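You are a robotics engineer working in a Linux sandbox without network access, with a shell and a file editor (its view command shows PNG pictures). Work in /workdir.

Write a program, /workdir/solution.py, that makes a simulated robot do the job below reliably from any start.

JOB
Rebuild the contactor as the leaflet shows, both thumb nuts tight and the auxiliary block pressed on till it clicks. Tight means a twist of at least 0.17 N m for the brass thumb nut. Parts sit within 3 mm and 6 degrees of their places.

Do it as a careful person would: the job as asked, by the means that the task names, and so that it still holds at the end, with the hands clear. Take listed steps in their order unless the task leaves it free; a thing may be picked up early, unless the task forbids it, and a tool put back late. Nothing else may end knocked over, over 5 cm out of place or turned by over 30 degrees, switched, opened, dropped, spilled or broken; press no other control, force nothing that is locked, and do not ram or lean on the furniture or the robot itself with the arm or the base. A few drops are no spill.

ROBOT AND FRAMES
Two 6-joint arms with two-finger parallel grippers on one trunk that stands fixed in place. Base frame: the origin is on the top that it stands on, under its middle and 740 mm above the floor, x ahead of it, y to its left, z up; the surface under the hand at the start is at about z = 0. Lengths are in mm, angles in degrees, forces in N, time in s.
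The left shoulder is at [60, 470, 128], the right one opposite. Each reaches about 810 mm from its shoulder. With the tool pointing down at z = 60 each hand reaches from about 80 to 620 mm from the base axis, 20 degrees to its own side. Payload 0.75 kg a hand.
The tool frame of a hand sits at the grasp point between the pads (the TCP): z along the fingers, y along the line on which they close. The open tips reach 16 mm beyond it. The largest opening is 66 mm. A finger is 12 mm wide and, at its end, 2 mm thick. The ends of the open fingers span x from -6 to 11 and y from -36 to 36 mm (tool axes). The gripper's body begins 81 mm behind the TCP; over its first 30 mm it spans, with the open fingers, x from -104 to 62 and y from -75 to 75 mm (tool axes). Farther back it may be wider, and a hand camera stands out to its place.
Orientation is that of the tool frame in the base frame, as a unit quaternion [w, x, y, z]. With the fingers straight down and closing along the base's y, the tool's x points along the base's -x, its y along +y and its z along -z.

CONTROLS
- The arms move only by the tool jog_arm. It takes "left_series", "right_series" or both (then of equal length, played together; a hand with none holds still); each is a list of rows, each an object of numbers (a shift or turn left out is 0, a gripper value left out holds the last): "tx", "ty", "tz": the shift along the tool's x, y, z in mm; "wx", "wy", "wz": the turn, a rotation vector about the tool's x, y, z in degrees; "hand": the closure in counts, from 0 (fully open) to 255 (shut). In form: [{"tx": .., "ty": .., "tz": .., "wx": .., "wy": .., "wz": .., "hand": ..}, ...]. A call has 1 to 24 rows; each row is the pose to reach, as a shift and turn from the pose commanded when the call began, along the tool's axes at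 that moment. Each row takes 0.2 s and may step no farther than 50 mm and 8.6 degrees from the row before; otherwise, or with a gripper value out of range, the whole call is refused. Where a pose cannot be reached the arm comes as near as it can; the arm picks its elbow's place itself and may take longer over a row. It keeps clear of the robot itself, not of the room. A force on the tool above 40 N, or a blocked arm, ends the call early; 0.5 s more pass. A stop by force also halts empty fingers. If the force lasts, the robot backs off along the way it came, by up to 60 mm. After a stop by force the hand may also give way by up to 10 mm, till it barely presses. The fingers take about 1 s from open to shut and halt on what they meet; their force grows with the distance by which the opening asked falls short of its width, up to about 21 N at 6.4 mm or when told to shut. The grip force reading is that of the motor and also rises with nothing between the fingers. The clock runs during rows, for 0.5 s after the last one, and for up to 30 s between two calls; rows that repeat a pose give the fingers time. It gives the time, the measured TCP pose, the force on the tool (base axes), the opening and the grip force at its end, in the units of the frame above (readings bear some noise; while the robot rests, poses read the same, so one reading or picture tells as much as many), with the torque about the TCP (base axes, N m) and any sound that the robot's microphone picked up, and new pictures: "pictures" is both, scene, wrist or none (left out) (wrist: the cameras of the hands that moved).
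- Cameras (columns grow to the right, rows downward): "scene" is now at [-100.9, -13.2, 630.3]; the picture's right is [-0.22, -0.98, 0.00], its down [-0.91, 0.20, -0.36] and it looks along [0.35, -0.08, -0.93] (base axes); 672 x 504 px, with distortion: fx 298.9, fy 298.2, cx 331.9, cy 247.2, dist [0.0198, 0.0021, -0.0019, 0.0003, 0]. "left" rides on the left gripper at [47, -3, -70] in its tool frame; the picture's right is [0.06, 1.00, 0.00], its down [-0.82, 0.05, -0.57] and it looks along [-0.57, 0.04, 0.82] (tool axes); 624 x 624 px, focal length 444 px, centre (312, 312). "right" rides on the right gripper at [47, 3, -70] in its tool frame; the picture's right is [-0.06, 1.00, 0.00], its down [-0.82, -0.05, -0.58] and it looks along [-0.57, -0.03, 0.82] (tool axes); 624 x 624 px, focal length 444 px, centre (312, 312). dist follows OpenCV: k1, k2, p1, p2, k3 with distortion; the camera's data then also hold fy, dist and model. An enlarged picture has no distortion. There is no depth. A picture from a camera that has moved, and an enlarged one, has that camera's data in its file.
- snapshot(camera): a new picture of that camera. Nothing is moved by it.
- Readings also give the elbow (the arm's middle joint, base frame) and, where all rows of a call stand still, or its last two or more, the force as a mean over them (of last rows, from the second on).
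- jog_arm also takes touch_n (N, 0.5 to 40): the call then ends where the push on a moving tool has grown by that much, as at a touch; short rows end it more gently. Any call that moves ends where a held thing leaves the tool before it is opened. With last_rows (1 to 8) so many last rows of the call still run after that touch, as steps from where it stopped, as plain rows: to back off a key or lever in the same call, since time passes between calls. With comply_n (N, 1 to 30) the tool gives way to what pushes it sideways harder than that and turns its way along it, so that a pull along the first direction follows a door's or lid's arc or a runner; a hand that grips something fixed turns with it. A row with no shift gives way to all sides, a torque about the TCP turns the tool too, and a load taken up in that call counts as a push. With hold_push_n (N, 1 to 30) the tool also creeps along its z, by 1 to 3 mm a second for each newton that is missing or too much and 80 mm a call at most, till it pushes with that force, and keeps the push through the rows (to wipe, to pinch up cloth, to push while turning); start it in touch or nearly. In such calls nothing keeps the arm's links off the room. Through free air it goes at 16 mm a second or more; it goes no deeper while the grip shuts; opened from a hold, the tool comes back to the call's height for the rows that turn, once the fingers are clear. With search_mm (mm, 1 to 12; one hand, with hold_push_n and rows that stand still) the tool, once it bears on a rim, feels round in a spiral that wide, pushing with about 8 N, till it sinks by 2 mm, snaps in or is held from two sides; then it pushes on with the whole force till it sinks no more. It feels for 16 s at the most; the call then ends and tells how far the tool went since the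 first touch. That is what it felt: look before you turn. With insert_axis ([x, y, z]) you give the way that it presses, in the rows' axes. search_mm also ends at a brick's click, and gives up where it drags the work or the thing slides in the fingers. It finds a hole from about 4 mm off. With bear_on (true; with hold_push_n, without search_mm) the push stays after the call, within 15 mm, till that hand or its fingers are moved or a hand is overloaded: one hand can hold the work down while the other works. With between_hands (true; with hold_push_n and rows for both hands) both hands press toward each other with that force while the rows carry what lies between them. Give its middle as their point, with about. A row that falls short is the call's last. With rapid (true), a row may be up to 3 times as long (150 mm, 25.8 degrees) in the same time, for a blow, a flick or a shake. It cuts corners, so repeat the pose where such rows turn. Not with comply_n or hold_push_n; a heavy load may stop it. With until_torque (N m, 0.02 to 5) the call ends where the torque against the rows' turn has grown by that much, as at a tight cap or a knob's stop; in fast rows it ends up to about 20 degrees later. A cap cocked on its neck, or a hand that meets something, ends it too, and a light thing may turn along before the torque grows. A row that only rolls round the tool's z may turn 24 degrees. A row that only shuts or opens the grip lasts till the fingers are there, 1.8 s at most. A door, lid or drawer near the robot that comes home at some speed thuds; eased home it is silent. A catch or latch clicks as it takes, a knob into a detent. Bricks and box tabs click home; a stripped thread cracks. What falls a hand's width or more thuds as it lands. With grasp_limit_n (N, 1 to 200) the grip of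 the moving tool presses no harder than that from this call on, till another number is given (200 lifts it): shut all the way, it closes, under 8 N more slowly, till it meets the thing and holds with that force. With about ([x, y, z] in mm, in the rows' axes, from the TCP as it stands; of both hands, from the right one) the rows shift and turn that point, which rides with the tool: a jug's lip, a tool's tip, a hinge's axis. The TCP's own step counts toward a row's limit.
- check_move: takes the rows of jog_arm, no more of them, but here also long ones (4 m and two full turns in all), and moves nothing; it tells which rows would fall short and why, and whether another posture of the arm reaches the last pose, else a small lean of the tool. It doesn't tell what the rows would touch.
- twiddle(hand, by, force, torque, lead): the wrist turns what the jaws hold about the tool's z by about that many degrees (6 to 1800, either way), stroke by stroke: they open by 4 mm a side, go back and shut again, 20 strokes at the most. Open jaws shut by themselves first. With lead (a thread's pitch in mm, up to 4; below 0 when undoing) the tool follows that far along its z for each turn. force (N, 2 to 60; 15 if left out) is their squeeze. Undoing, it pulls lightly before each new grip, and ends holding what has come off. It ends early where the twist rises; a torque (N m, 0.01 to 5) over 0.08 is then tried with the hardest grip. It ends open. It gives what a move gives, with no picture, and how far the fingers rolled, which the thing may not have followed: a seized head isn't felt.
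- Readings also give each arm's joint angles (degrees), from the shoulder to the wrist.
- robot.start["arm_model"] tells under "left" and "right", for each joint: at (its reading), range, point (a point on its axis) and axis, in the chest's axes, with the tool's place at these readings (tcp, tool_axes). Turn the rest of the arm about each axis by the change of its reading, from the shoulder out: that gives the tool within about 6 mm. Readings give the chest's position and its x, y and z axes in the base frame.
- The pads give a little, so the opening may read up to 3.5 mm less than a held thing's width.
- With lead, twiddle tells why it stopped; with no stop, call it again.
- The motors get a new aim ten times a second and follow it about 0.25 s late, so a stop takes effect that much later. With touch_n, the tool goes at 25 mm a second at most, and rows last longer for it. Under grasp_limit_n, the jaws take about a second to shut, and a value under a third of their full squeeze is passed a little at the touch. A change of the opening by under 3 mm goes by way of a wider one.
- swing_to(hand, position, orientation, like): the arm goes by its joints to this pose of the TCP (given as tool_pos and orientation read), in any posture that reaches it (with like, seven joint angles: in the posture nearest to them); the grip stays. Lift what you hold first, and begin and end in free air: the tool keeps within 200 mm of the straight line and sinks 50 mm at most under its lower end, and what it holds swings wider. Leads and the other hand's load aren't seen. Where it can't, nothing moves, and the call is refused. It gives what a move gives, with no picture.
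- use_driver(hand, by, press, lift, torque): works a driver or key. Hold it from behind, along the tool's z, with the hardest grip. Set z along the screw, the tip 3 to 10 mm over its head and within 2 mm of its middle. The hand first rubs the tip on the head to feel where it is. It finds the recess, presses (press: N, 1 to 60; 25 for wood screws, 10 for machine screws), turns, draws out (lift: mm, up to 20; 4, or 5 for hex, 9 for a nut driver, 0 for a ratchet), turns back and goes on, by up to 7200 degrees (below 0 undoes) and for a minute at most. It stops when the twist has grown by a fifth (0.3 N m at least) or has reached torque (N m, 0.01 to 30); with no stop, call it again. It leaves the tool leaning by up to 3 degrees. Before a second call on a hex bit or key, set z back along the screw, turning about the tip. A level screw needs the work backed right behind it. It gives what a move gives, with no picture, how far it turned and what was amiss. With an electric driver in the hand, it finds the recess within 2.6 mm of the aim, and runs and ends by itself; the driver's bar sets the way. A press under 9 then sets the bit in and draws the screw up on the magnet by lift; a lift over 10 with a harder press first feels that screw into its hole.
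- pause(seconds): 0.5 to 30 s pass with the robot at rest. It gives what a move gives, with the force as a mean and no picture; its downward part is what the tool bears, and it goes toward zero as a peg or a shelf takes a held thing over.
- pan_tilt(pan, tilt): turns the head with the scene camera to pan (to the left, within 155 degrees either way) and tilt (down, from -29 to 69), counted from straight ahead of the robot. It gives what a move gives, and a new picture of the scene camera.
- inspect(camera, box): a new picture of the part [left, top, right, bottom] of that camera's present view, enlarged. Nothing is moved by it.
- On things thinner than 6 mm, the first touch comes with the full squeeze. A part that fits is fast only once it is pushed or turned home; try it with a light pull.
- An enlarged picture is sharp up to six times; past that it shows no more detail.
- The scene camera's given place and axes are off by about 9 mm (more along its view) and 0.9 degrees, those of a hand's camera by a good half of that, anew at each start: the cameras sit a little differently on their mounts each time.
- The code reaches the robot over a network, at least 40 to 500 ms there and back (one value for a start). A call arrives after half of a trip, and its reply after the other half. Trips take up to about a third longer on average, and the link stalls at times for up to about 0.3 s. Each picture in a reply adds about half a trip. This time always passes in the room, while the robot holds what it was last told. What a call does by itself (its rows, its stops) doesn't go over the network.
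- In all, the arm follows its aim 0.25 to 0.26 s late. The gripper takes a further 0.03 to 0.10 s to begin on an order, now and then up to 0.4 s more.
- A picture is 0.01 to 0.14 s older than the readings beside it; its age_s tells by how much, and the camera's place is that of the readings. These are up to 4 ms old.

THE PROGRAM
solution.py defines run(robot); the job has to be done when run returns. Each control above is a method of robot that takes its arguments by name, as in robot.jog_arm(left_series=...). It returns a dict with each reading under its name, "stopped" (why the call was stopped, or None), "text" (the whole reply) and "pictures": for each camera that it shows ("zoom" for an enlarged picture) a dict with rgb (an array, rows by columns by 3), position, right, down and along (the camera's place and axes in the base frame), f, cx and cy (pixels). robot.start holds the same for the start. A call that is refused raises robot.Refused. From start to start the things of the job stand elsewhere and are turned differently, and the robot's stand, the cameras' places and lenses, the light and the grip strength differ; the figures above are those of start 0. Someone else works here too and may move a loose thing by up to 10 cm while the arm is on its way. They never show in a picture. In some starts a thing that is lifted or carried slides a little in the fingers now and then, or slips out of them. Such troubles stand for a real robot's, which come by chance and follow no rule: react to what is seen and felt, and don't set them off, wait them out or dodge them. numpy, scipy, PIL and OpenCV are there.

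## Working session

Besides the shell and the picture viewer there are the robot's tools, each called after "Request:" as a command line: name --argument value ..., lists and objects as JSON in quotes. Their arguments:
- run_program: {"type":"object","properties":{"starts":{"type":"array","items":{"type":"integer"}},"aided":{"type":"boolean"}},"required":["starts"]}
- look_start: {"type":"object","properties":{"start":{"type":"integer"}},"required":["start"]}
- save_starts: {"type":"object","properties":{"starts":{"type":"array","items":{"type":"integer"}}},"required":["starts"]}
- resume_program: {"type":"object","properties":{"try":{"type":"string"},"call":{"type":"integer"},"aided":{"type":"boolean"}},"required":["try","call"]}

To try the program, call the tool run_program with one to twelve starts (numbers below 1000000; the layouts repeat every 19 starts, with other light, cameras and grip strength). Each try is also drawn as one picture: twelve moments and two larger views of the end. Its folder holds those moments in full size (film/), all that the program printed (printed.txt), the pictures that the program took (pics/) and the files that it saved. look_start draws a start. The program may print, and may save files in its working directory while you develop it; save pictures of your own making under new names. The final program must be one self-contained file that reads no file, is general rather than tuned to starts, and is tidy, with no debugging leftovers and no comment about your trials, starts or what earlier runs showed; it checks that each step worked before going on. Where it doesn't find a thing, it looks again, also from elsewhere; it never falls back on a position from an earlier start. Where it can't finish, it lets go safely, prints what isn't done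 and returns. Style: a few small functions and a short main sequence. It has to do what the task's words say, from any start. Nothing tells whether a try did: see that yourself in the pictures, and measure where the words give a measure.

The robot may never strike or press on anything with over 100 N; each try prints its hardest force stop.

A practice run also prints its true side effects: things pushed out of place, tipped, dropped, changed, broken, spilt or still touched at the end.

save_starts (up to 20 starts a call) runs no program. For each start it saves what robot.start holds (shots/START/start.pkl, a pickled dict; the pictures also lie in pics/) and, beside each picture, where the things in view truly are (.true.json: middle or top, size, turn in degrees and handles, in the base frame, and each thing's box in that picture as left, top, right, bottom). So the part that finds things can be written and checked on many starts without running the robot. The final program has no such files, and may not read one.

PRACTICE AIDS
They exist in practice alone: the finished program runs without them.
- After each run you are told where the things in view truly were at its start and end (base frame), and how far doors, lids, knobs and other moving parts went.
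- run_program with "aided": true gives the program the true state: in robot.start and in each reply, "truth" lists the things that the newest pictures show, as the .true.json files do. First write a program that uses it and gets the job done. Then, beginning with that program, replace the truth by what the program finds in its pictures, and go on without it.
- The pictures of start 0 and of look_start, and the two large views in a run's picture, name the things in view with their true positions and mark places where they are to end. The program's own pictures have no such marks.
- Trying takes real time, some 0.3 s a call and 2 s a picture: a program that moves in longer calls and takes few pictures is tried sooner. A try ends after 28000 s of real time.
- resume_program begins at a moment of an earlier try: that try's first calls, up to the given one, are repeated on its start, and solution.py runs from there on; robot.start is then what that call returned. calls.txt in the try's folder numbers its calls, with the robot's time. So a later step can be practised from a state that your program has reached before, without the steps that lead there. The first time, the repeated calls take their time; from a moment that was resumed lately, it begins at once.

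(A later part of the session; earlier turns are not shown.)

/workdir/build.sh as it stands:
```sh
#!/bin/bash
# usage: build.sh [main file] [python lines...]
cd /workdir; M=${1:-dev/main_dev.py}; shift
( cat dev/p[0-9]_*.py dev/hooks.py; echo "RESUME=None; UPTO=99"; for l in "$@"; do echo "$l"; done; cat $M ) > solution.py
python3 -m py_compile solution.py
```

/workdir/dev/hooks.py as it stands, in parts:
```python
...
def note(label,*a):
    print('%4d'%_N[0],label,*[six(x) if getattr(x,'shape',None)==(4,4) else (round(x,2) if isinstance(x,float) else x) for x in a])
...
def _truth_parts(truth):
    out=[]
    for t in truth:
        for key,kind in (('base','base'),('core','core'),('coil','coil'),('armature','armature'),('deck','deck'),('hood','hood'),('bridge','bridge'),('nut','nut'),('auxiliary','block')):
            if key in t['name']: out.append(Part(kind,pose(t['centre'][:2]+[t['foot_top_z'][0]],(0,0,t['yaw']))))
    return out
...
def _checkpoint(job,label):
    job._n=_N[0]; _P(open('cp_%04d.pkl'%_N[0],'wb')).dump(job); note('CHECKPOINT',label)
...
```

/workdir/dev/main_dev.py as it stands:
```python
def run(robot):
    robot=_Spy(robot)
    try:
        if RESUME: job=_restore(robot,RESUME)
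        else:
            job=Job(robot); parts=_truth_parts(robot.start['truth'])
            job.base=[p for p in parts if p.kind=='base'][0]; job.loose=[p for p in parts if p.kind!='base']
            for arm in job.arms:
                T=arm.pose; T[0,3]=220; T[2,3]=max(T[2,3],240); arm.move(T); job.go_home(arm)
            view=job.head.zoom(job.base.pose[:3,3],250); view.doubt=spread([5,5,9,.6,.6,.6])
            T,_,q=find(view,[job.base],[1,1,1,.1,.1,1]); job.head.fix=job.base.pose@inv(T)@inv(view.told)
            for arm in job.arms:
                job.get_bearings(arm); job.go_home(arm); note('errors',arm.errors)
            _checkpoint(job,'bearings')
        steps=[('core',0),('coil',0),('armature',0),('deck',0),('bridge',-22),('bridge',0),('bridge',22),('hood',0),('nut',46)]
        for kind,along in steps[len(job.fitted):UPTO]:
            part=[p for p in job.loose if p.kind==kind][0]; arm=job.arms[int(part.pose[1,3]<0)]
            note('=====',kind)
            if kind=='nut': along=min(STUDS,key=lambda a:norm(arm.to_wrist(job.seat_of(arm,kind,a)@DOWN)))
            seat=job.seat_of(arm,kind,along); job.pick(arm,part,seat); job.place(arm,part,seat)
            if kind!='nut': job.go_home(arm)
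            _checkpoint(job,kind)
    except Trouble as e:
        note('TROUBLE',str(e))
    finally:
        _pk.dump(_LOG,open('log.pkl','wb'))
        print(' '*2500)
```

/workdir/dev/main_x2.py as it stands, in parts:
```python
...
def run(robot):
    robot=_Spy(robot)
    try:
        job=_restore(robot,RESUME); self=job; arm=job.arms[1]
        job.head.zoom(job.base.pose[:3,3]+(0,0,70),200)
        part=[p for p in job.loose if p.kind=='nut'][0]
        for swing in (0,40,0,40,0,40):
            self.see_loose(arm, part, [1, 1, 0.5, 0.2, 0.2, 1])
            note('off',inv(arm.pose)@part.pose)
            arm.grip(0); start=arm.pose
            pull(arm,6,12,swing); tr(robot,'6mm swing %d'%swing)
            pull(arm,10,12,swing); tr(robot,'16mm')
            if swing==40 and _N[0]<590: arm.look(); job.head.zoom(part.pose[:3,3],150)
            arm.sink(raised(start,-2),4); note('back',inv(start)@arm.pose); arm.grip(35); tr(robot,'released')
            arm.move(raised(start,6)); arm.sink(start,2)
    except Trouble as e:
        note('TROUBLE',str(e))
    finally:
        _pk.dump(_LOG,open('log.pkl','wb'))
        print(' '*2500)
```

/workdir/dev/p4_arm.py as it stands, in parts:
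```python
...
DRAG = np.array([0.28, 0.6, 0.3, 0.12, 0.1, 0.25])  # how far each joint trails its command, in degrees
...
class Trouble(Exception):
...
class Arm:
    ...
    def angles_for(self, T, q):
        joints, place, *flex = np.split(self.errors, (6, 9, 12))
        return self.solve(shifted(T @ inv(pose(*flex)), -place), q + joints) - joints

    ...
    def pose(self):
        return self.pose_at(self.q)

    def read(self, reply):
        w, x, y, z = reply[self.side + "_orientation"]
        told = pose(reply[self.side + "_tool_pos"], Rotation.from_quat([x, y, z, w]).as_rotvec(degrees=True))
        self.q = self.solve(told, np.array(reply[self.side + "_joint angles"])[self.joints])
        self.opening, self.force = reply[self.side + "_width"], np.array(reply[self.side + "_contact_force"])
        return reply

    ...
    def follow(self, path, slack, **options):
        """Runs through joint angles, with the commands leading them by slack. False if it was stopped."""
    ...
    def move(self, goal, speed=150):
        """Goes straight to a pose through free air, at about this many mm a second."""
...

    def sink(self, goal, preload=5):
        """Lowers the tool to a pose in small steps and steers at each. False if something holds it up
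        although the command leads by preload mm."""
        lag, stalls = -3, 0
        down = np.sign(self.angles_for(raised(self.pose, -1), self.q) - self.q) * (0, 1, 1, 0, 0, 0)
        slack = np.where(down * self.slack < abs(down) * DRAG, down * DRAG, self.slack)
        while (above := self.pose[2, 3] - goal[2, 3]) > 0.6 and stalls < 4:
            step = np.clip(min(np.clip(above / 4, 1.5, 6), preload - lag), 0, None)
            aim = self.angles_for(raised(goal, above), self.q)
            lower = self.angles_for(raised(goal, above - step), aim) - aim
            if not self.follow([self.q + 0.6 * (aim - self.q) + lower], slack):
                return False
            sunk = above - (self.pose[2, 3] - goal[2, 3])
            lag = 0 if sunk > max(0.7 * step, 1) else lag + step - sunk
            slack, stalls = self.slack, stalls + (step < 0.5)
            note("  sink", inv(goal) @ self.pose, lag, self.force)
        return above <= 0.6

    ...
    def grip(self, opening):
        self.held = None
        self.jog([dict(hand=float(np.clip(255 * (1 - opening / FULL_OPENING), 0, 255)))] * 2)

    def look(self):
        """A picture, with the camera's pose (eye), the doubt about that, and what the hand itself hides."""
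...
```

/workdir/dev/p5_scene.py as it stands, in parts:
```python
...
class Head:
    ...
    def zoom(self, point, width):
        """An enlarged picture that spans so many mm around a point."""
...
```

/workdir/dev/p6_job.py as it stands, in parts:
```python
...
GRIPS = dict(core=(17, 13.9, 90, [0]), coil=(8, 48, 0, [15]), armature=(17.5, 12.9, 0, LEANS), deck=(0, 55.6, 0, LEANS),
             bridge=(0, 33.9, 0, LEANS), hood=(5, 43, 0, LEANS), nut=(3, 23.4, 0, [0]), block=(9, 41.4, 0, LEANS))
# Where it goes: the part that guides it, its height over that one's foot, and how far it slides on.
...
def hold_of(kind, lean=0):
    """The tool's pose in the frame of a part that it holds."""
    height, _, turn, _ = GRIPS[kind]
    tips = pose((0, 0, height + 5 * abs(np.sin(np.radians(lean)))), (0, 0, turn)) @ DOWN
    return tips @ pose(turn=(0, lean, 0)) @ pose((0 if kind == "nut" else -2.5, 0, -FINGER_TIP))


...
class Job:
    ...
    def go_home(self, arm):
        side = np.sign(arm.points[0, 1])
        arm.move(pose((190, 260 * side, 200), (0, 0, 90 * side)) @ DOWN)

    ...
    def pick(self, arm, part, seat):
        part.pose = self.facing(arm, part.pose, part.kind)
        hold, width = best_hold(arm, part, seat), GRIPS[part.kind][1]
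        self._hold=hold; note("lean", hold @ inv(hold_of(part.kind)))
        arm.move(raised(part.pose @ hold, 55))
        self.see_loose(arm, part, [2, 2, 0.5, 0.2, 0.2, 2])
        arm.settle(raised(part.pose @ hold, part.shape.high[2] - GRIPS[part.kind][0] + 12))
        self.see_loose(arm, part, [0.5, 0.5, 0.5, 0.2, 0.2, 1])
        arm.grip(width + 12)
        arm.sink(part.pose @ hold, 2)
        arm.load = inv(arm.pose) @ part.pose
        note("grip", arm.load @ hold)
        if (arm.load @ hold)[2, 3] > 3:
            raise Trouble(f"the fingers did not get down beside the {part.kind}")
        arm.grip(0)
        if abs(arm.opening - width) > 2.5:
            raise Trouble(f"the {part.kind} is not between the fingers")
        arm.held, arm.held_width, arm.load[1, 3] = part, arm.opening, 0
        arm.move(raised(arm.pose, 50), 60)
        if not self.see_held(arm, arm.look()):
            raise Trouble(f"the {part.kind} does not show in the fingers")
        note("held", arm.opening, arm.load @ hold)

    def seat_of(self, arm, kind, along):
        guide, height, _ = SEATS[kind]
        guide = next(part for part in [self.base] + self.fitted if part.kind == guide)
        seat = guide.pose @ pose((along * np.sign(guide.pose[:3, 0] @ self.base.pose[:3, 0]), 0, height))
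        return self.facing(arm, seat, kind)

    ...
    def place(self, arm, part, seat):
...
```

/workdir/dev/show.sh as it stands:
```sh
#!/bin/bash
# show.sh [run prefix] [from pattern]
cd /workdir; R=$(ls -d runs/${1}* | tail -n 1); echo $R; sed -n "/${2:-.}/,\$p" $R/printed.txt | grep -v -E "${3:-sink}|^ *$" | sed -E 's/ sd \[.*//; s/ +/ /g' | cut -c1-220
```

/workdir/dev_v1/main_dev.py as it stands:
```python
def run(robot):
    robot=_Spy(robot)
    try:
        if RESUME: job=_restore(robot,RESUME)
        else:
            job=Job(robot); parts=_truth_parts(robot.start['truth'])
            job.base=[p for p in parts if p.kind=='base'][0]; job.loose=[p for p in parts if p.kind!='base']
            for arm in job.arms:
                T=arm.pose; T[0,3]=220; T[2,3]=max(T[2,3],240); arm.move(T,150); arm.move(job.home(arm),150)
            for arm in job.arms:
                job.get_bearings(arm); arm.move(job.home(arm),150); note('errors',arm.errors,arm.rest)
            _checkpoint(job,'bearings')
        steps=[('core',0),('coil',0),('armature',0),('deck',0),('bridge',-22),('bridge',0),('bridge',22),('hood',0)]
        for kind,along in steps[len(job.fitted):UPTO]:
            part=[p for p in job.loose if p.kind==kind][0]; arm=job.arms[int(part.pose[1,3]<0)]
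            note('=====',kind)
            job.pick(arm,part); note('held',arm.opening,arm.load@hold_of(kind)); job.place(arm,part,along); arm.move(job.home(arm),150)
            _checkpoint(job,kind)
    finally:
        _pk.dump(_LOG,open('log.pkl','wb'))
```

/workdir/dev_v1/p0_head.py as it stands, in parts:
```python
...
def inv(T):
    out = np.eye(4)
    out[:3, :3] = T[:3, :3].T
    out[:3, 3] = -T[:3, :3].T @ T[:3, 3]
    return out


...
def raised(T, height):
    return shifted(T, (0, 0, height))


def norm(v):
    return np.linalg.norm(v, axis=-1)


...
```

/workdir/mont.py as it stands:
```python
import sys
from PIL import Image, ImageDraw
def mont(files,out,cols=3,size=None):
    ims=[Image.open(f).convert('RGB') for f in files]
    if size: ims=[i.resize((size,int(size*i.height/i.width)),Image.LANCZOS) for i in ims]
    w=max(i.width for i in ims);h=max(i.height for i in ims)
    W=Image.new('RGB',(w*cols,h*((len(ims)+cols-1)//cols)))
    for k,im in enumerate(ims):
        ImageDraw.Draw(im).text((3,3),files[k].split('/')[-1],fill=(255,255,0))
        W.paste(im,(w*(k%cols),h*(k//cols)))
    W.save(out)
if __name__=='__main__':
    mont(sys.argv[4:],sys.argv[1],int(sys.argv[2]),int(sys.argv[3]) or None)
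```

Request:
resume_program --try "015_start3" --call 554 --aided true

```text
start 3: the program crashed; ended at 737 s after 33 calls; force stops 0; side effects: ct housing is still touched; ct nut is still touched; picture: runs/016_start3/film.png
truly, at the start (base frame, mm): contactor base middle [158.0, 60.0, 57.0], turned -75.0 degrees; iron core middle [40.0, 226.0, 28.0], turned -84.0 degrees; yellow coil middle [112.0, 219.0, 21.0], turned -98.0 degrees; red armature middle [188.0, 231.0, 31.0], turned -94.0 degrees; brown contact deck middle [70.0, -180.0, 16.0], turned -90.0 degrees; grey arc hood middle [160.0, -185.0, 25.0], turned -97.0 degrees; copper contact bridge middle [41.0, 322.0, 15.0], turned -85.0 degrees; copper contact bridge middle [113.0, 322.0, 15.0], turned -102.0 degrees; copper contact bridge middle [185.0, 321.0, 15.0], turned -81.0 degrees; brass thumb nut middle [63.0, -282.0, 18.0], turned -93.0 degrees; brass thumb nut middle [125.0, -285.0, 18.0], turned -93.0 degrees; white auxiliary block middle [205.0, -281.0, 27.0], turned -85.0 degrees; magnet board middle [113.0, 274.0, 5.0], turned -90.0 degrees; housing board middle [136.0, -216.0, 9.0], turned -93.0 degrees; contactor leaflet middle [461.0, 98.0, 133.0], turned -95.0 degrees
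truly, at the end (base frame, mm): contactor base middle [158.0, 60.0, 57.0], turned -75.0 degrees; iron core middle [158.0, 61.0, 31.0], turned -75.0 degrees; yellow coil middle [158.0, 61.0, 36.0], turned -75.0 degrees; brown contact deck middle [158.0, 61.0, 76.0], turned -75.0 degrees; grey arc hood middle [158.0, 60.0, 102.0], turned -75.0 degrees; copper contact bridge middle [155.0, 47.0, 85.0], turned 108.0 degrees; brass thumb nut middle [64.0, -280.0, 18.0], turned -93.0 degrees; brass thumb nut middle [125.0, -283.0, 18.0], turned -93.0 degrees; white auxiliary block middle [205.0, -278.0, 27.0], turned -85.0 degrees; housing board middle [136.0, -213.0, 9.0], turned -93.0 degrees; magnet board middle [113.0, 274.0, 5.0], turned -90.0 degrees; contactor leaflet middle [461.0, 98.0, 133.0], turned -95.0 degrees
                                                                                                                                                                                                                                                                                                                                                                                                                                                                                                                                                                                                                                                                                                                                                                                                                                                                                                                                                                                                                                                                                                                                                                                                                                                                                                                                                                                
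Traceback (most recent call last):
  File "solution.py", line 950, in run
    pull(arm,6,12,swing); tr(robot,'6mm swing %d'%swing)
    ~~~~^^^^^^^^^^^^^^^^
  File "solution.py", line 938, in pull
    arm.follow(path,np.sign(d)*DRAG*(0,1,1,0,1,0))
    ~~~~~~~~~~^^^^^^^^^^^^^^^^^^^^^^^^^^^^^^^^^^^^
  File "solution.py", line 547, in follow
    stopped = self.jog(rows, **options)["stopped"]
              ~~~~~~~~^^^^^^^^^^^^^^^^^
  File "solution.py", line 534, in jog
    reply = self.read(self.robot.jog_arm(**{self.side + "_series": rows}, **options))
                      ~~~~~~~~~~~~~~~~~~^^^^^^^^^^^^^^^^^^^^^^^^^^^^^^^^^^^^^^^^^^^^
  File "solution.py", line 879, in g
    r=f(**kw); _N[0]+=1
Refused: row 1 steps farther than a row can; nothing moved
```

```bash
cd /workdir; dev/show.sh 0 . "sink|TEXT"; R=$(ls -d runs/* | tail -n 1); python3 mont.py pics/m.png 3 600 $(ls $R/pics/*zoom.png | head -n 2) $(ls $R/pics/*right.png | head -n 3 | tail -n 1)
```

```text
runs/016_start3
 556 fit nut 0.61 [ 0.93 -0.45 1.28 -0.19 -0.15 -0.02]
 556 off [ 0.59 0.2 20.61 -179.79 0.01 0.19]
 558 pulled [-0.17 -1.73 -7.59 0.24 -0.73 -0.29] [ 0.5 -0.9 -3.5]
 559 6mm swing 0 [('grey arc ', [158.0, 60.0, 102.0], 4, [85.0, 119.0]), ('brass thu', [66.0, -282.0, 25.0], 1, [18.0, 33.0]), ('brass thu', [126.0, -285.0, 18.0], 0, [10.0, 25.0]), ('housing b', [137.0, -215.0, 9.0], 0,
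 560 pulled [ 0.11 -1.32 -10.86 0.38 -0.55 -0.06] [-0.8 -0.2 -3.2]
 561 16mm [('grey arc ', [158.0, 60.0, 102.0], 4, [85.0, 119.0]), ('brass thu', [67.0, -282.0, 36.0], 1, [28.0, 44.0]), ('brass thu', [126.0, -285.0, 18.0], 0, [10.0, 25.0]), ('housing b', [137.0, -215.0, 9.0], 0, [0.0, 
 575 back [-0.59 -0.3 0.5 0.17 -0.15 -0.24]
 577 released [('grey arc ', [158.0, 60.0, 102.0], 4, [85.0, 119.0]), ('brass thu', [61.0, -280.0, 18.0], 0, [10.0, 25.0]), ('brass thu', [122.0, -283.0, 18.0], 0, [10.0, 25.0]), ('housing b', [134.0, -213.0, 9.0], 0, [0
 585 fit nut 0.59 [-2.81 -2.46 -0.14 -0.16 -0.11 0.07]
 585 off [ -3.15 2.99 19.93 179.81 -1.29 -0.27]
Traceback (most recent call last):
 File "solution.py", line 950, in run
 pull(arm,6,12,swing); tr(robot,'6mm swing %d'%swing)
 ~~~~^^^^^^^^^^^^^^^^
 File "solution.py", line 938, in pull
 arm.follow(path,np.sign(d)*DRAG*(0,1,1,0,1,0))
 ~~~~~~~~~~^^^^^^^^^^^^^^^^^^^^^^^^^^^^^^^^^^^^
 File "solution.py", line 547, in follow
 stopped = self.jog(rows, **options)["stopped"]
 ~~~~~~~~^^^^^^^^^^^^^^^^^
 File "solution.py", line 534, in jog
 reply = self.read(self.robot.jog_arm(**{self.side + "_series": rows}, **options))
 ~~~~~~~~~~~~~~~~~~^^^^^^^^^^^^^^^^^^^^^^^^^^^^^^^^^^^^^^^^^^^^
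 File "solution.py", line 879, in g
 r=f(**kw); _N[0]+=1
Refused: row 1 steps farther than a row can; nothing moved
```

View /workdir/pics/m.png

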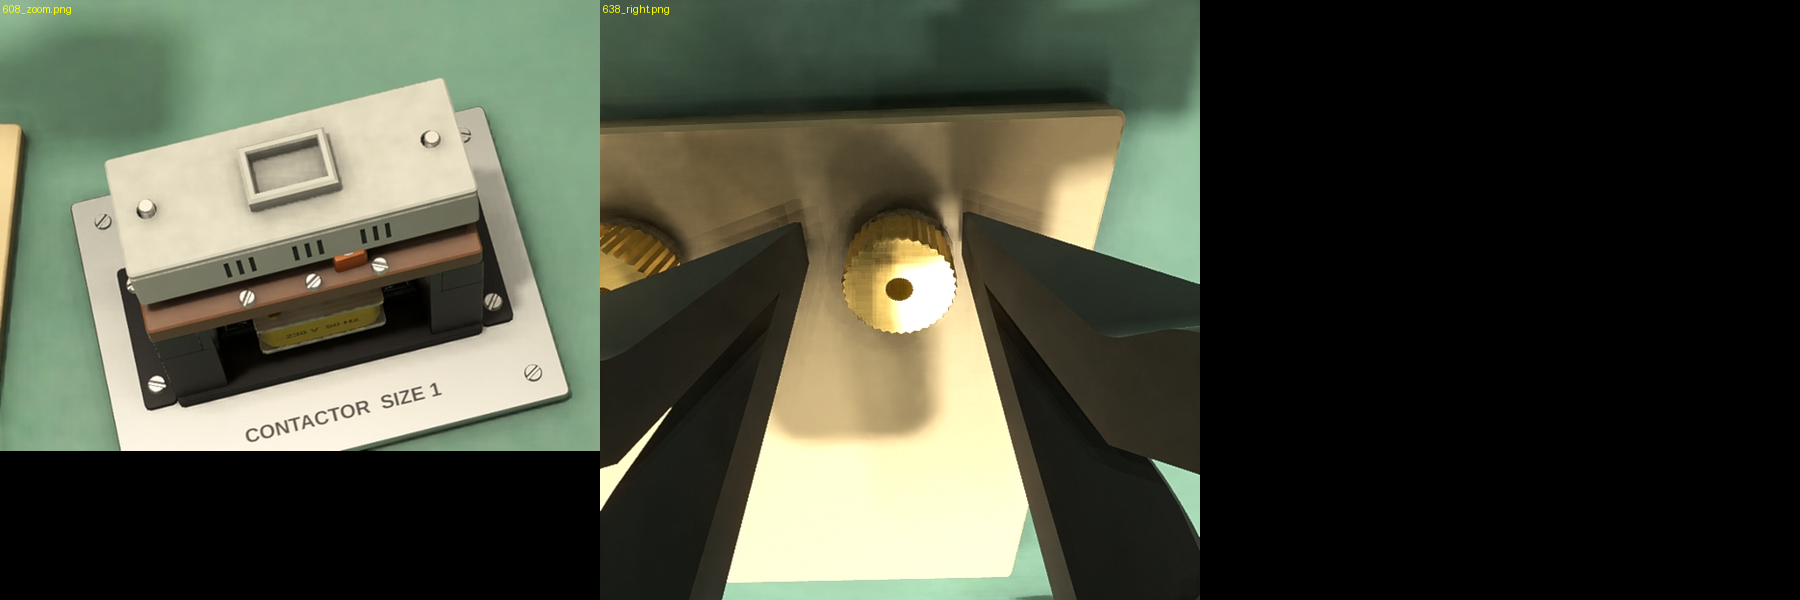

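```bash
cd /workdir; python3 - <<'E'
p='dev/p4_arm.py'; s=open(p).read()
s=s.replace('''    def sink(self, goal, preload=5):''','''    def draw_up(self, height):
        """Lifts the tool slowly and straight, as off a peg."""
        path = [self.angles_for(raised(self.pose, z), self.q) for z in np.arange(0.6, height + 0.3, 0.6)]
        lifting = (abs(path[-1] - self.q) > 0.01 * height) * (0, 1, 1, 0, 1, 0)
        if not self.follow(path, np.where(lifting, np.sign(path[-1] - self.q) * DRAG, self.slack)):
            raise Trouble(f"the {self.side} hand is caught")

    def sink(self, goal, preload=5):''')
open(p,'w').write(s)
p='dev/p6_job.py'; s=open(p).read()
s=s.replace("        arm.move(raised(arm.pose, 50), 60)","        arm.draw_up(12)\n        arm.move(raised(arm.pose, 38), 60)")
s=s.replace("nut=(3, 23.4, 0, [0])","nut=(4.5, 23.4, 0, [0])")
open(p,'w').write(s)
p='dev/hooks.py'; s=open(p).read()
s+='''def _tr(robot,label,*keys):
    r=robot.snapshot(camera='scene')
    note(label,[(t['name'][:9],t['centre'],t['tilt'],t['foot_top_z'],t['yaw']) for t in r.get('truth',[]) if any(k in t['name'] for k in keys)])
'''
open(p,'w').write(s)
s=open('dev/main_dev.py').read()
s=s.replace("steps=[('core',0),('coil',0),('armature',0),('deck',0),('bridge',-22),('bridge',0),('bridge',22),('hood',0),('nut',46)]","steps=[('deck',0),('hood',0),('nut',46)]")
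s=s.replace("    except Trouble as e:",'''        _tr(robot,'on stud','nut','base')
        arm.grip(36); arm.look(); job.head.zoom(seat[:3,3],150); _tr(robot,'released','nut','base'); _checkpoint(job,'released')
        for k in range(6):
            r=arm.read(robot.twiddle(hand='right',by=720,lead=0.8,torque=0.22)); arm.slack=np.zeros(6)
            note('after',inv(seat@hold_of('nut'))@arm.pose,arm.opening,arm.force)
            arm.look(); _tr(robot,'twiddled','nut','base')
            if 'rolled: 720' not in r['text']: break
        job.head.zoom(seat[:3,3],150)
    except Trouble as e:''')
open('dev/main_x2.py','w').write(s)
E
./build.sh dev/main_x2.py
```

```text
(no output)
```

Request:
run_program --starts '[3]' --aided true

```text
start 3: the program ran to its end; ended at 133 s after 85 calls; force stops 0; side effects: none; picture: runs/017_start3/film.png
truly, at the start (base frame, mm): contactor base middle [158.0, 60.0, 57.0], turned -75.0 degrees; iron core middle [40.0, 226.0, 28.0], turned -84.0 degrees; yellow coil middle [112.0, 219.0, 21.0], turned -98.0 degrees; red armature middle [188.0, 231.0, 31.0], turned -94.0 degrees; brown contact deck middle [70.0, -180.0, 16.0], turned -90.0 degrees; grey arc hood middle [160.0, -185.0, 25.0], turned -97.0 degrees; copper contact bridge middle [41.0, 322.0, 15.0], turned -85.0 degrees; copper contact bridge middle [113.0, 322.0, 15.0], turned -102.0 degrees; copper contact bridge middle [185.0, 321.0, 15.0], turned -81.0 degrees; brass thumb nut middle [63.0, -282.0, 18.0], turned -93.0 degrees; brass thumb nut middle [125.0, -285.0, 18.0], turned -93.0 degrees; white auxiliary block middle [205.0, -281.0, 27.0], turned -85.0 degrees; magnet board middle [113.0, 274.0, 5.0], turned -90.0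 degrees; housing board middle [136.0, -216.0, 9.0], turned -93.0 degrees; contactor leaflet middle [461.0, 98.0, 133.0], turned -95.0 degrees
truly, at the end (base frame, mm): contactor base middle [158.0, 60.0, 57.0], turned -75.0 degrees; iron core middle [40.0, 226.0, 28.0], turned -84.0 degrees; yellow coil middle [112.0, 219.0, 21.0], turned -98.0 degrees; red armature middle [188.0, 231.0, 31.0], turned -94.0 degrees; brown contact deck middle [159.0, 61.0, 76.0], turned -75.0 degrees; grey arc hood middle [87.0, -181.0, 25.0], turned -97.0 degrees; copper contact bridge middle [41.0, 322.0, 15.0], turned -85.0 degrees; copper contact bridge middle [113.0, 322.0, 15.0], turned -102.0 degrees; copper contact bridge middle [185.0, 321.0, 15.0], turned -81.0 degrees; brass thumb nut middle [63.0, -282.0, 18.0], turned -93.0 degrees; brass thumb nut middle [125.0, -285.0, 18.0], turned -93.0 degrees; white auxiliary block middle [205.0, -281.0, 27.0], turned -85.0 degrees; housing board middle [136.0, -215.0, 9.0], turned -93.0 degrees; magnet board middle [113.0, 274.0, 5.0], turned -90.0 degrees; contactor leaflet middle [461.0, 98.0, 133.0], turned -95.0 degrees
```

```bash
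cd /workdir; dev/show.sh 0 "==== nut" "xxx" | tail -n 62; R=$(ls -d runs/* | tail -n 1); python3 mont.py pics/m.png 3 600 $(ls $R/pics/*zoom.png | tail -n 2) $(ls $R/fits/*.jpg | tail -n 3) $(ls $R/pics/*right.png | tail -n 1)
```

```text
runs/017_start3
```

View /workdir/pics/m.png

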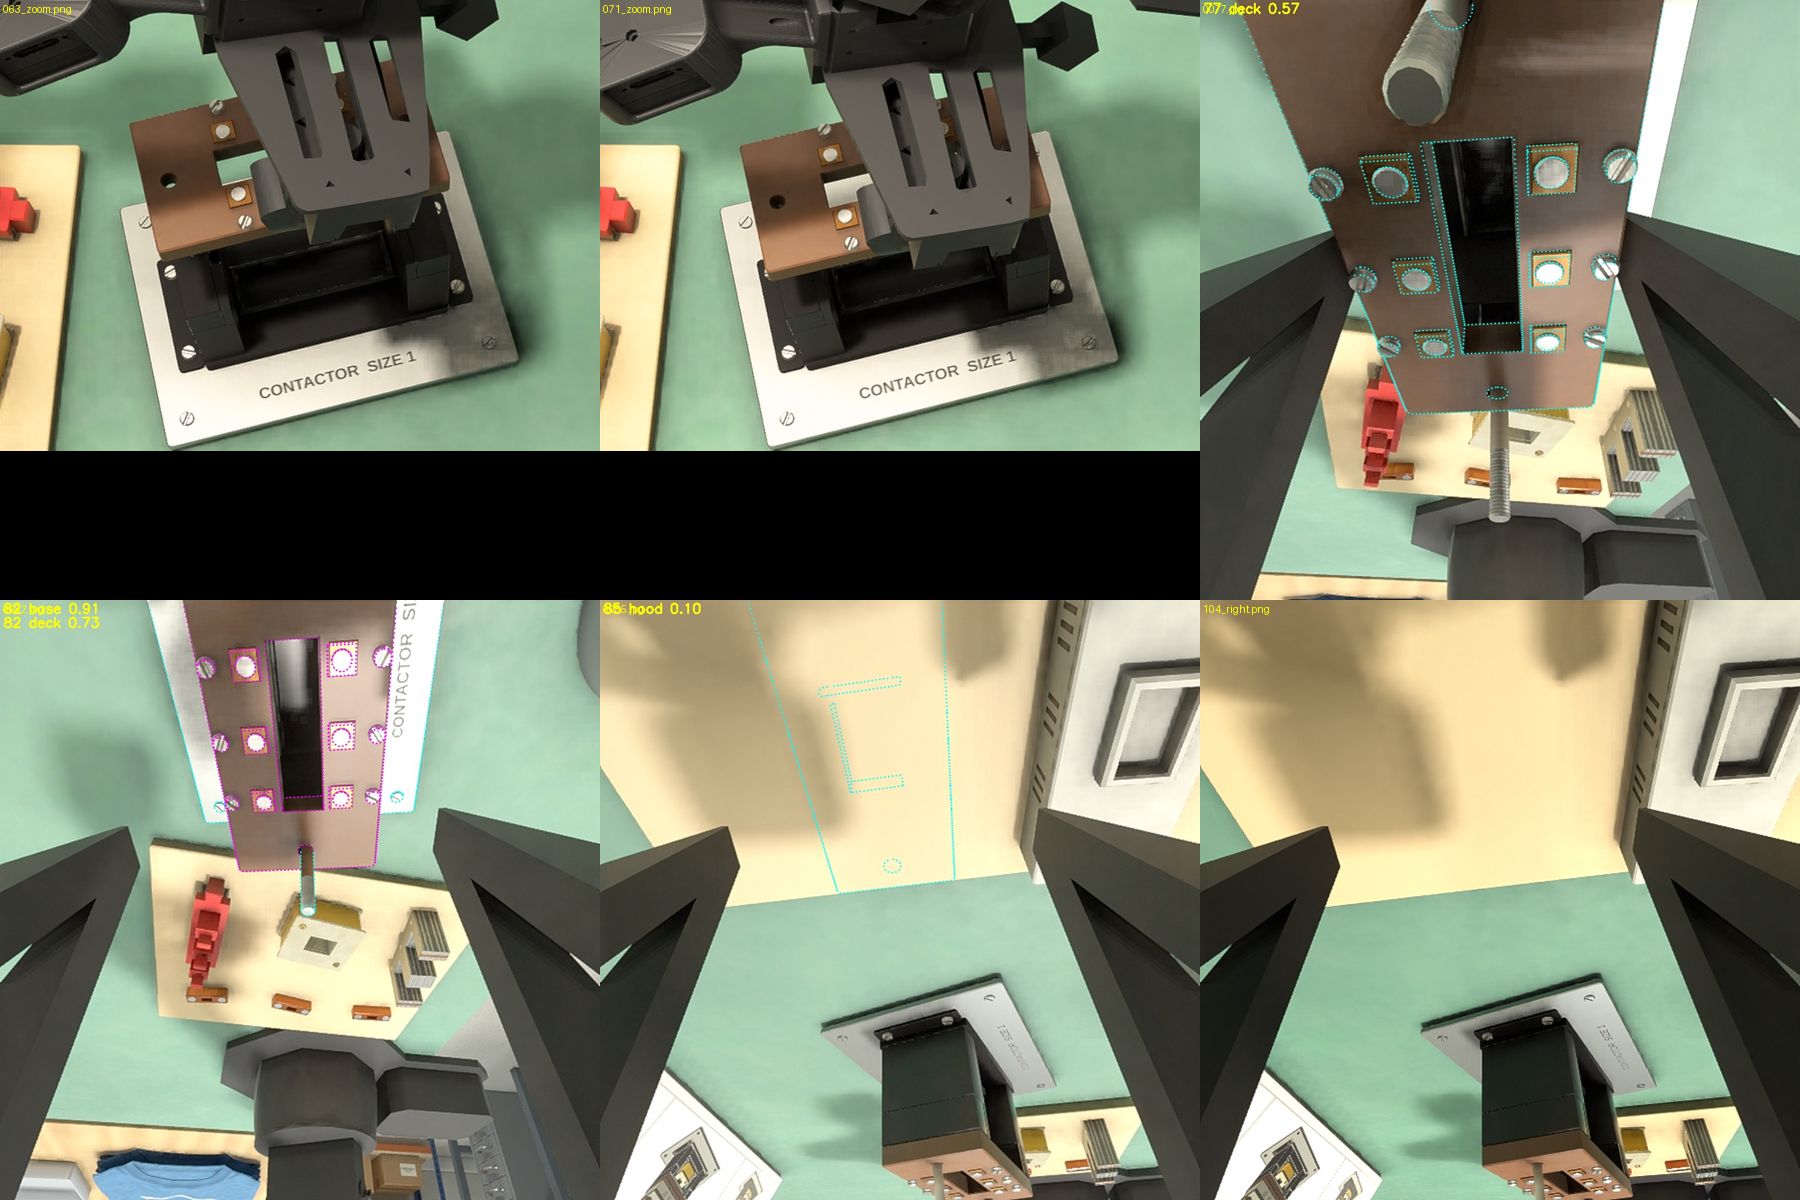

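```bash
cd /workdir; python3 - <<'E'
s=open('dev/main_x2.py').read()
s=s.replace("""            seat=job.seat_of(arm,kind,along); job.pick(arm,part,seat); job.place(arm,part,seat)
""","""            seat=job.seat_of(arm,kind,along)
            try: job.pick(arm,part,seat)
            except Trouble as e:
                note('TROUBLE',str(e)); job.go_home(arm)
                part.pose=min([p for p in _truth_parts(robot.snapshot(camera='scene')['truth']) if p.kind==kind],key=lambda p:norm(p.pose[:3,3]-part.pose[:3,3])).pose
                job.pick(arm,part,seat)
            job.place(arm,part,seat)
""")
open('dev/main_x2.py','w').write(s)
E
./build.sh dev/main_x2.py
```

```text
(no output)
```

Request:
run_program --starts '[3]' --aided true

```text
start 3: the program ran to its end; ended at 273 s after 191 calls; force stops 0; side effects: none; picture: runs/018_start3/film.png
truly, at the start (base frame, mm): contactor base middle [158.0, 60.0, 57.0], turned -75.0 degrees; iron core middle [40.0, 226.0, 28.0], turned -84.0 degrees; yellow coil middle [112.0, 219.0, 21.0], turned -98.0 degrees; red armature middle [188.0, 231.0, 31.0], turned -94.0 degrees; brown contact deck middle [70.0, -180.0, 16.0], turned -90.0 degrees; grey arc hood middle [160.0, -185.0, 25.0], turned -97.0 degrees; copper contact bridge middle [41.0, 322.0, 15.0], turned -85.0 degrees; copper contact bridge middle [113.0, 322.0, 15.0], turned -102.0 degrees; copper contact bridge middle [185.0, 321.0, 15.0], turned -81.0 degrees; brass thumb nut middle [63.0, -282.0, 18.0], turned -93.0 degrees; brass thumb nut middle [125.0, -285.0, 18.0], turned -93.0 degrees; white auxiliary block middle [205.0, -281.0, 27.0], turned -85.0 degrees; magnet board middle [113.0, 274.0, 5.0], turned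 -90.0 degrees; housing board middle [136.0, -216.0, 9.0], turned -93.0 degrees; contactor leaflet middle [461.0, 98.0, 133.0], turned -95.0 degrees
truly, at the end (base frame, mm): contactor base middle [159.0, 59.0, 57.0], turned -75.0 degrees; iron core middle [40.0, 226.0, 28.0], turned -84.0 degrees; yellow coil middle [112.0, 219.0, 21.0], turned -98.0 degrees; red armature middle [188.0, 231.0, 31.0], turned -94.0 degrees; brown contact deck middle [159.0, 59.0, 76.0], turned -75.0 degrees; grey arc hood middle [159.0, 59.0, 95.0], turned -75.0 degrees; copper contact bridge middle [41.0, 322.0, 15.0], turned -85.0 degrees; copper contact bridge middle [113.0, 322.0, 15.0], turned -102.0 degrees; copper contact bridge middle [185.0, 321.0, 15.0], turned -81.0 degrees; brass thumb nut middle [347.0, -26.0, 12.0], turned -100.0 degrees; brass thumb nut middle [124.0, -296.0, 18.0], turned -86.0 degrees; white auxiliary block middle [203.0, -289.0, 27.0], turned -83.0 degrees; magnet board middle [113.0, 274.0, 5.0], turned -90.0 degrees; housing board middle [133.0, -227.0, 9.0], turned -91.0 degrees; contactor leaflet middle [462.0, 98.0, 133.0], turned -94.0 degrees
```

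```bash
cd /workdir; dev/show.sh 0 "==== nut" "xxx" | tail -n 58
```

```text
runs/018_start3
 148 ===== nut
 148 lean [0. 0. 0. 0. 0. 0.]
 150 fit nut 0.84 [-1.06 0.94 -1.94 -0.03 -0.01 1.6 ]
 152 fit nut 0.66 [ 0.46 -0.72 1.04 -0.12 -0.15 0.08]
 154 sink [ -0.54 -0.33 -16.4 0.08 -0.17 0.05] -1.35 [-0.2 0.3 2.1]
 155 sink [ 0.39 -0.27 -12.9 0.17 -0.08 0.4 ] 0 [0.2 0.2 1.8]
 156 sink [ 0.11 -0.3 -10.7 0.17 0.09 0.41] 0 [-0.6 0.5 2.1]
 157 sink [-0.52 0.44 -8.73 -0.3 0.21 -0.06] 0 [-1.2 0.9 1.7]
 158 sink [-0.61 0.39 -6.26 -0.27 -0.11 -0.05] 0 [-0.8 0.8 1.7]
 159 sink [ 0.2 -1.1 -5.12 0.04 0.23 -0.05] 0 [0.5 0.3 1.9]
 160 sink [-0.38 -0.82 -3.94 0.14 -0.17 -0.04] 0 [1. 1.2 1.7]
 161 sink [ 1.22 -1.06 -2.64 0.15 -0.17 -0.03] 0 [0.4 1.1 2.1]
 162 sink [ 1.06 0.13 -0.74 0.06 0.08 -0.02] 0 [0.8 0.4 1.1]
 163 sink [ 0.28 0.32 0.96 0.14 0.16 -0.01] 0 [1.4 0.5 2.2]
 163 grip [-0.28 -0.33 -0.96 -0.14 -0.16 0.01]
 167 fit nut 0.49 [-0.84 0.45 -1.41 -0.03 -0.18 -0.46]
 167 held 22.5 [-1.19 -0.5 0.45 -0.17 0.02 0.48]
 170 fit nut 0.5 [ 0.12 -0.04 -0.01 -0.63 0. -0.27]
 170 load [-1.07 -0.69 0.46 -0.8 0.01 0.75]
 170 fit base 0.72 [ 0.41 0.65 0.22 -0.04 0.03 -0.1 ]
 171 sink [ -1.82 -0.17 -12.64 -0.61 0.39 0.18] 0 [0.7 2.2 1.8]
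 172 sink [-1.38 -2.09 -5.46 -0.05 0.28 0.37] 0 [1.4 4.6 1. ]
 173 sink [ 0.08 -2.53 -1.42 0.13 0.6 0.63] 0 [2.6 6.2 3.3]
 174 sink [ 0.08 -2.54 -1.44 0.11 0.28 0.64] 1.52 [0.6 5.4 4.2]
 175 sink [ 0.01 -2.42 -1.38 0.09 -0.21 0.34] 2.95 [3.2 5.2 5.2]
 176 sink [-0.07 -2.3 -1.37 0.17 -0.3 0.34] 4.45 [2.3 5.4 4.8]
 177 sink [ 0.1 -2.03 -1.48 0.17 -0.3 0.34] 5.1 [1.4 0.4 1.3]
 178 sink [ 0.57 -1.2 -1.68 0.1 -0.05 0.24] 5.29 [ 1.9 -1. 1.1]
 179 sink [ 0.73 2.88 -1.55 0.01 -0.12 -0.23] 5.11 [ 0. -0.1 1. ]
 180 sink [ 2.35 3.78 -1.75 -0.13 0.37 -0.33] 5.29 [-1.2 -7.3 -2.4]
 181 sink [ 0.9 3.67 -1.74 -0.12 0.52 -0.67] 5.28 [-2.6 -7.5 -2.1]
 182 fit nut 0.5 [-0.07 -0.09 -0.07 -0.02 -0.09 -0.22]
 182 load [-1.18 -0.61 0.53 -0.82 0.1 0.96]
 182 fit base 0.71 [ 0.13 -0.28 -0.12 -0.07 -0.01 0.01]
 182 held up [ 0.68 -3.63 10.33 -0.08 -0.58 0.43]
 182 CHECKPOINT nut
 183 TEXT taken
 183 on stud [('contactor', [159.0, 59.0, 57.0], 0, [0.0, 113.0], -75.0), ('brass thu', [167.0, 14.0, 121.0], 3, [113.0, 130.0], -103.0), ('brass thu', [124.0, -296.0, 18.0], 0, [10.0, 25.0], -86.0)]
 184 TEXT heard: thud
 187 TEXT taken
 187 released [('contactor', [159.0, 59.0, 57.0], 0, [0.0, 113.0], -75.0), ('brass thu', [347.0, -26.0, 12.0], 90, [-4.0, 28.0], -100.0), ('brass thu', [124.0, -296.0, 18.0], 0, [10.0, 25.0], -86.0)]
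 187 CHECKPOINT released
 188 STOPPED twiddle the jaws are shut, and hold nothing
 188 TEXT fingers rolled: 0.0
 188 TEXT strokes: 0
 188 after [ 0.48 4.83 -10.51 0.47 0.09 -1.31] 0.5 [-0.9 -3. 0. ]
 190 TEXT taken
 190 twiddled [('contactor', [159.0, 59.0, 57.0], 0, [0.0, 113.0], -75.0), ('brass thu', [347.0, -26.0, 12.0], 90, [-4.0, 28.0], -100.0), ('brass thu', [124.0, -296.0, 18.0], 0, [10.0, 25.0], -86.0)]
```

```bash
cd /workdir; ls; ls dev runs; wc -l dev/*.py; cat build.sh
```

```text
__pycache__
build.sh
dev
dev_v1
mont.py
pics
runs
shots
solution.py
start0
dev:
__pycache__
ba.pkl
ba.py
ba2.pkl
ex.py
hooks.py
kinfit.py
lg.py
main_dev.py
main_x1.py
main_x2.py
models0.py
p0_head.py
p1_solid.py
p2_parts.py
p3_vision.py
p4_arm.py
p5_scene.py
p6_job.py
show.sh
tools.py

runs:
002_start3
003_start3
004_start1
004_start3
004_start9
005_start3
006_start1
006_start9
007_start1
008_start1
009_start1
009_start9
010_start1
011_start3
012_start3
013_start3
014_start3
015_start3
016_start3
017_start3
018_start3
   75 dev/ba.py
   84 dev/ex.py
   63 dev/hooks.py
   39 dev/kinfit.py
   10 dev/lg.py
   27 dev/main_dev.py
   25 dev/main_x1.py
   41 dev/main_x2.py
   60 dev/models0.py
   69 dev/p0_head.py
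   82 dev/p1_solid.py
   83 dev/p2_parts.py
  218 dev/p3_vision.py
  204 dev/p4_arm.py
   17 dev/p5_scene.py
  201 dev/p6_job.py
   30 dev/tools.py
 1328 total
#!/bin/bash
# usage: build.sh [main file] [python lines...]
cd /workdir; M=${1:-dev/main_dev.py}; shift
( cat dev/p[0-9]_*.py dev/hooks.py; echo "RESUME=None; UPTO=99"; for l in "$@"; do echo "$l"; done; cat $M ) > solution.py
python3 -m py_compile solution.py
```

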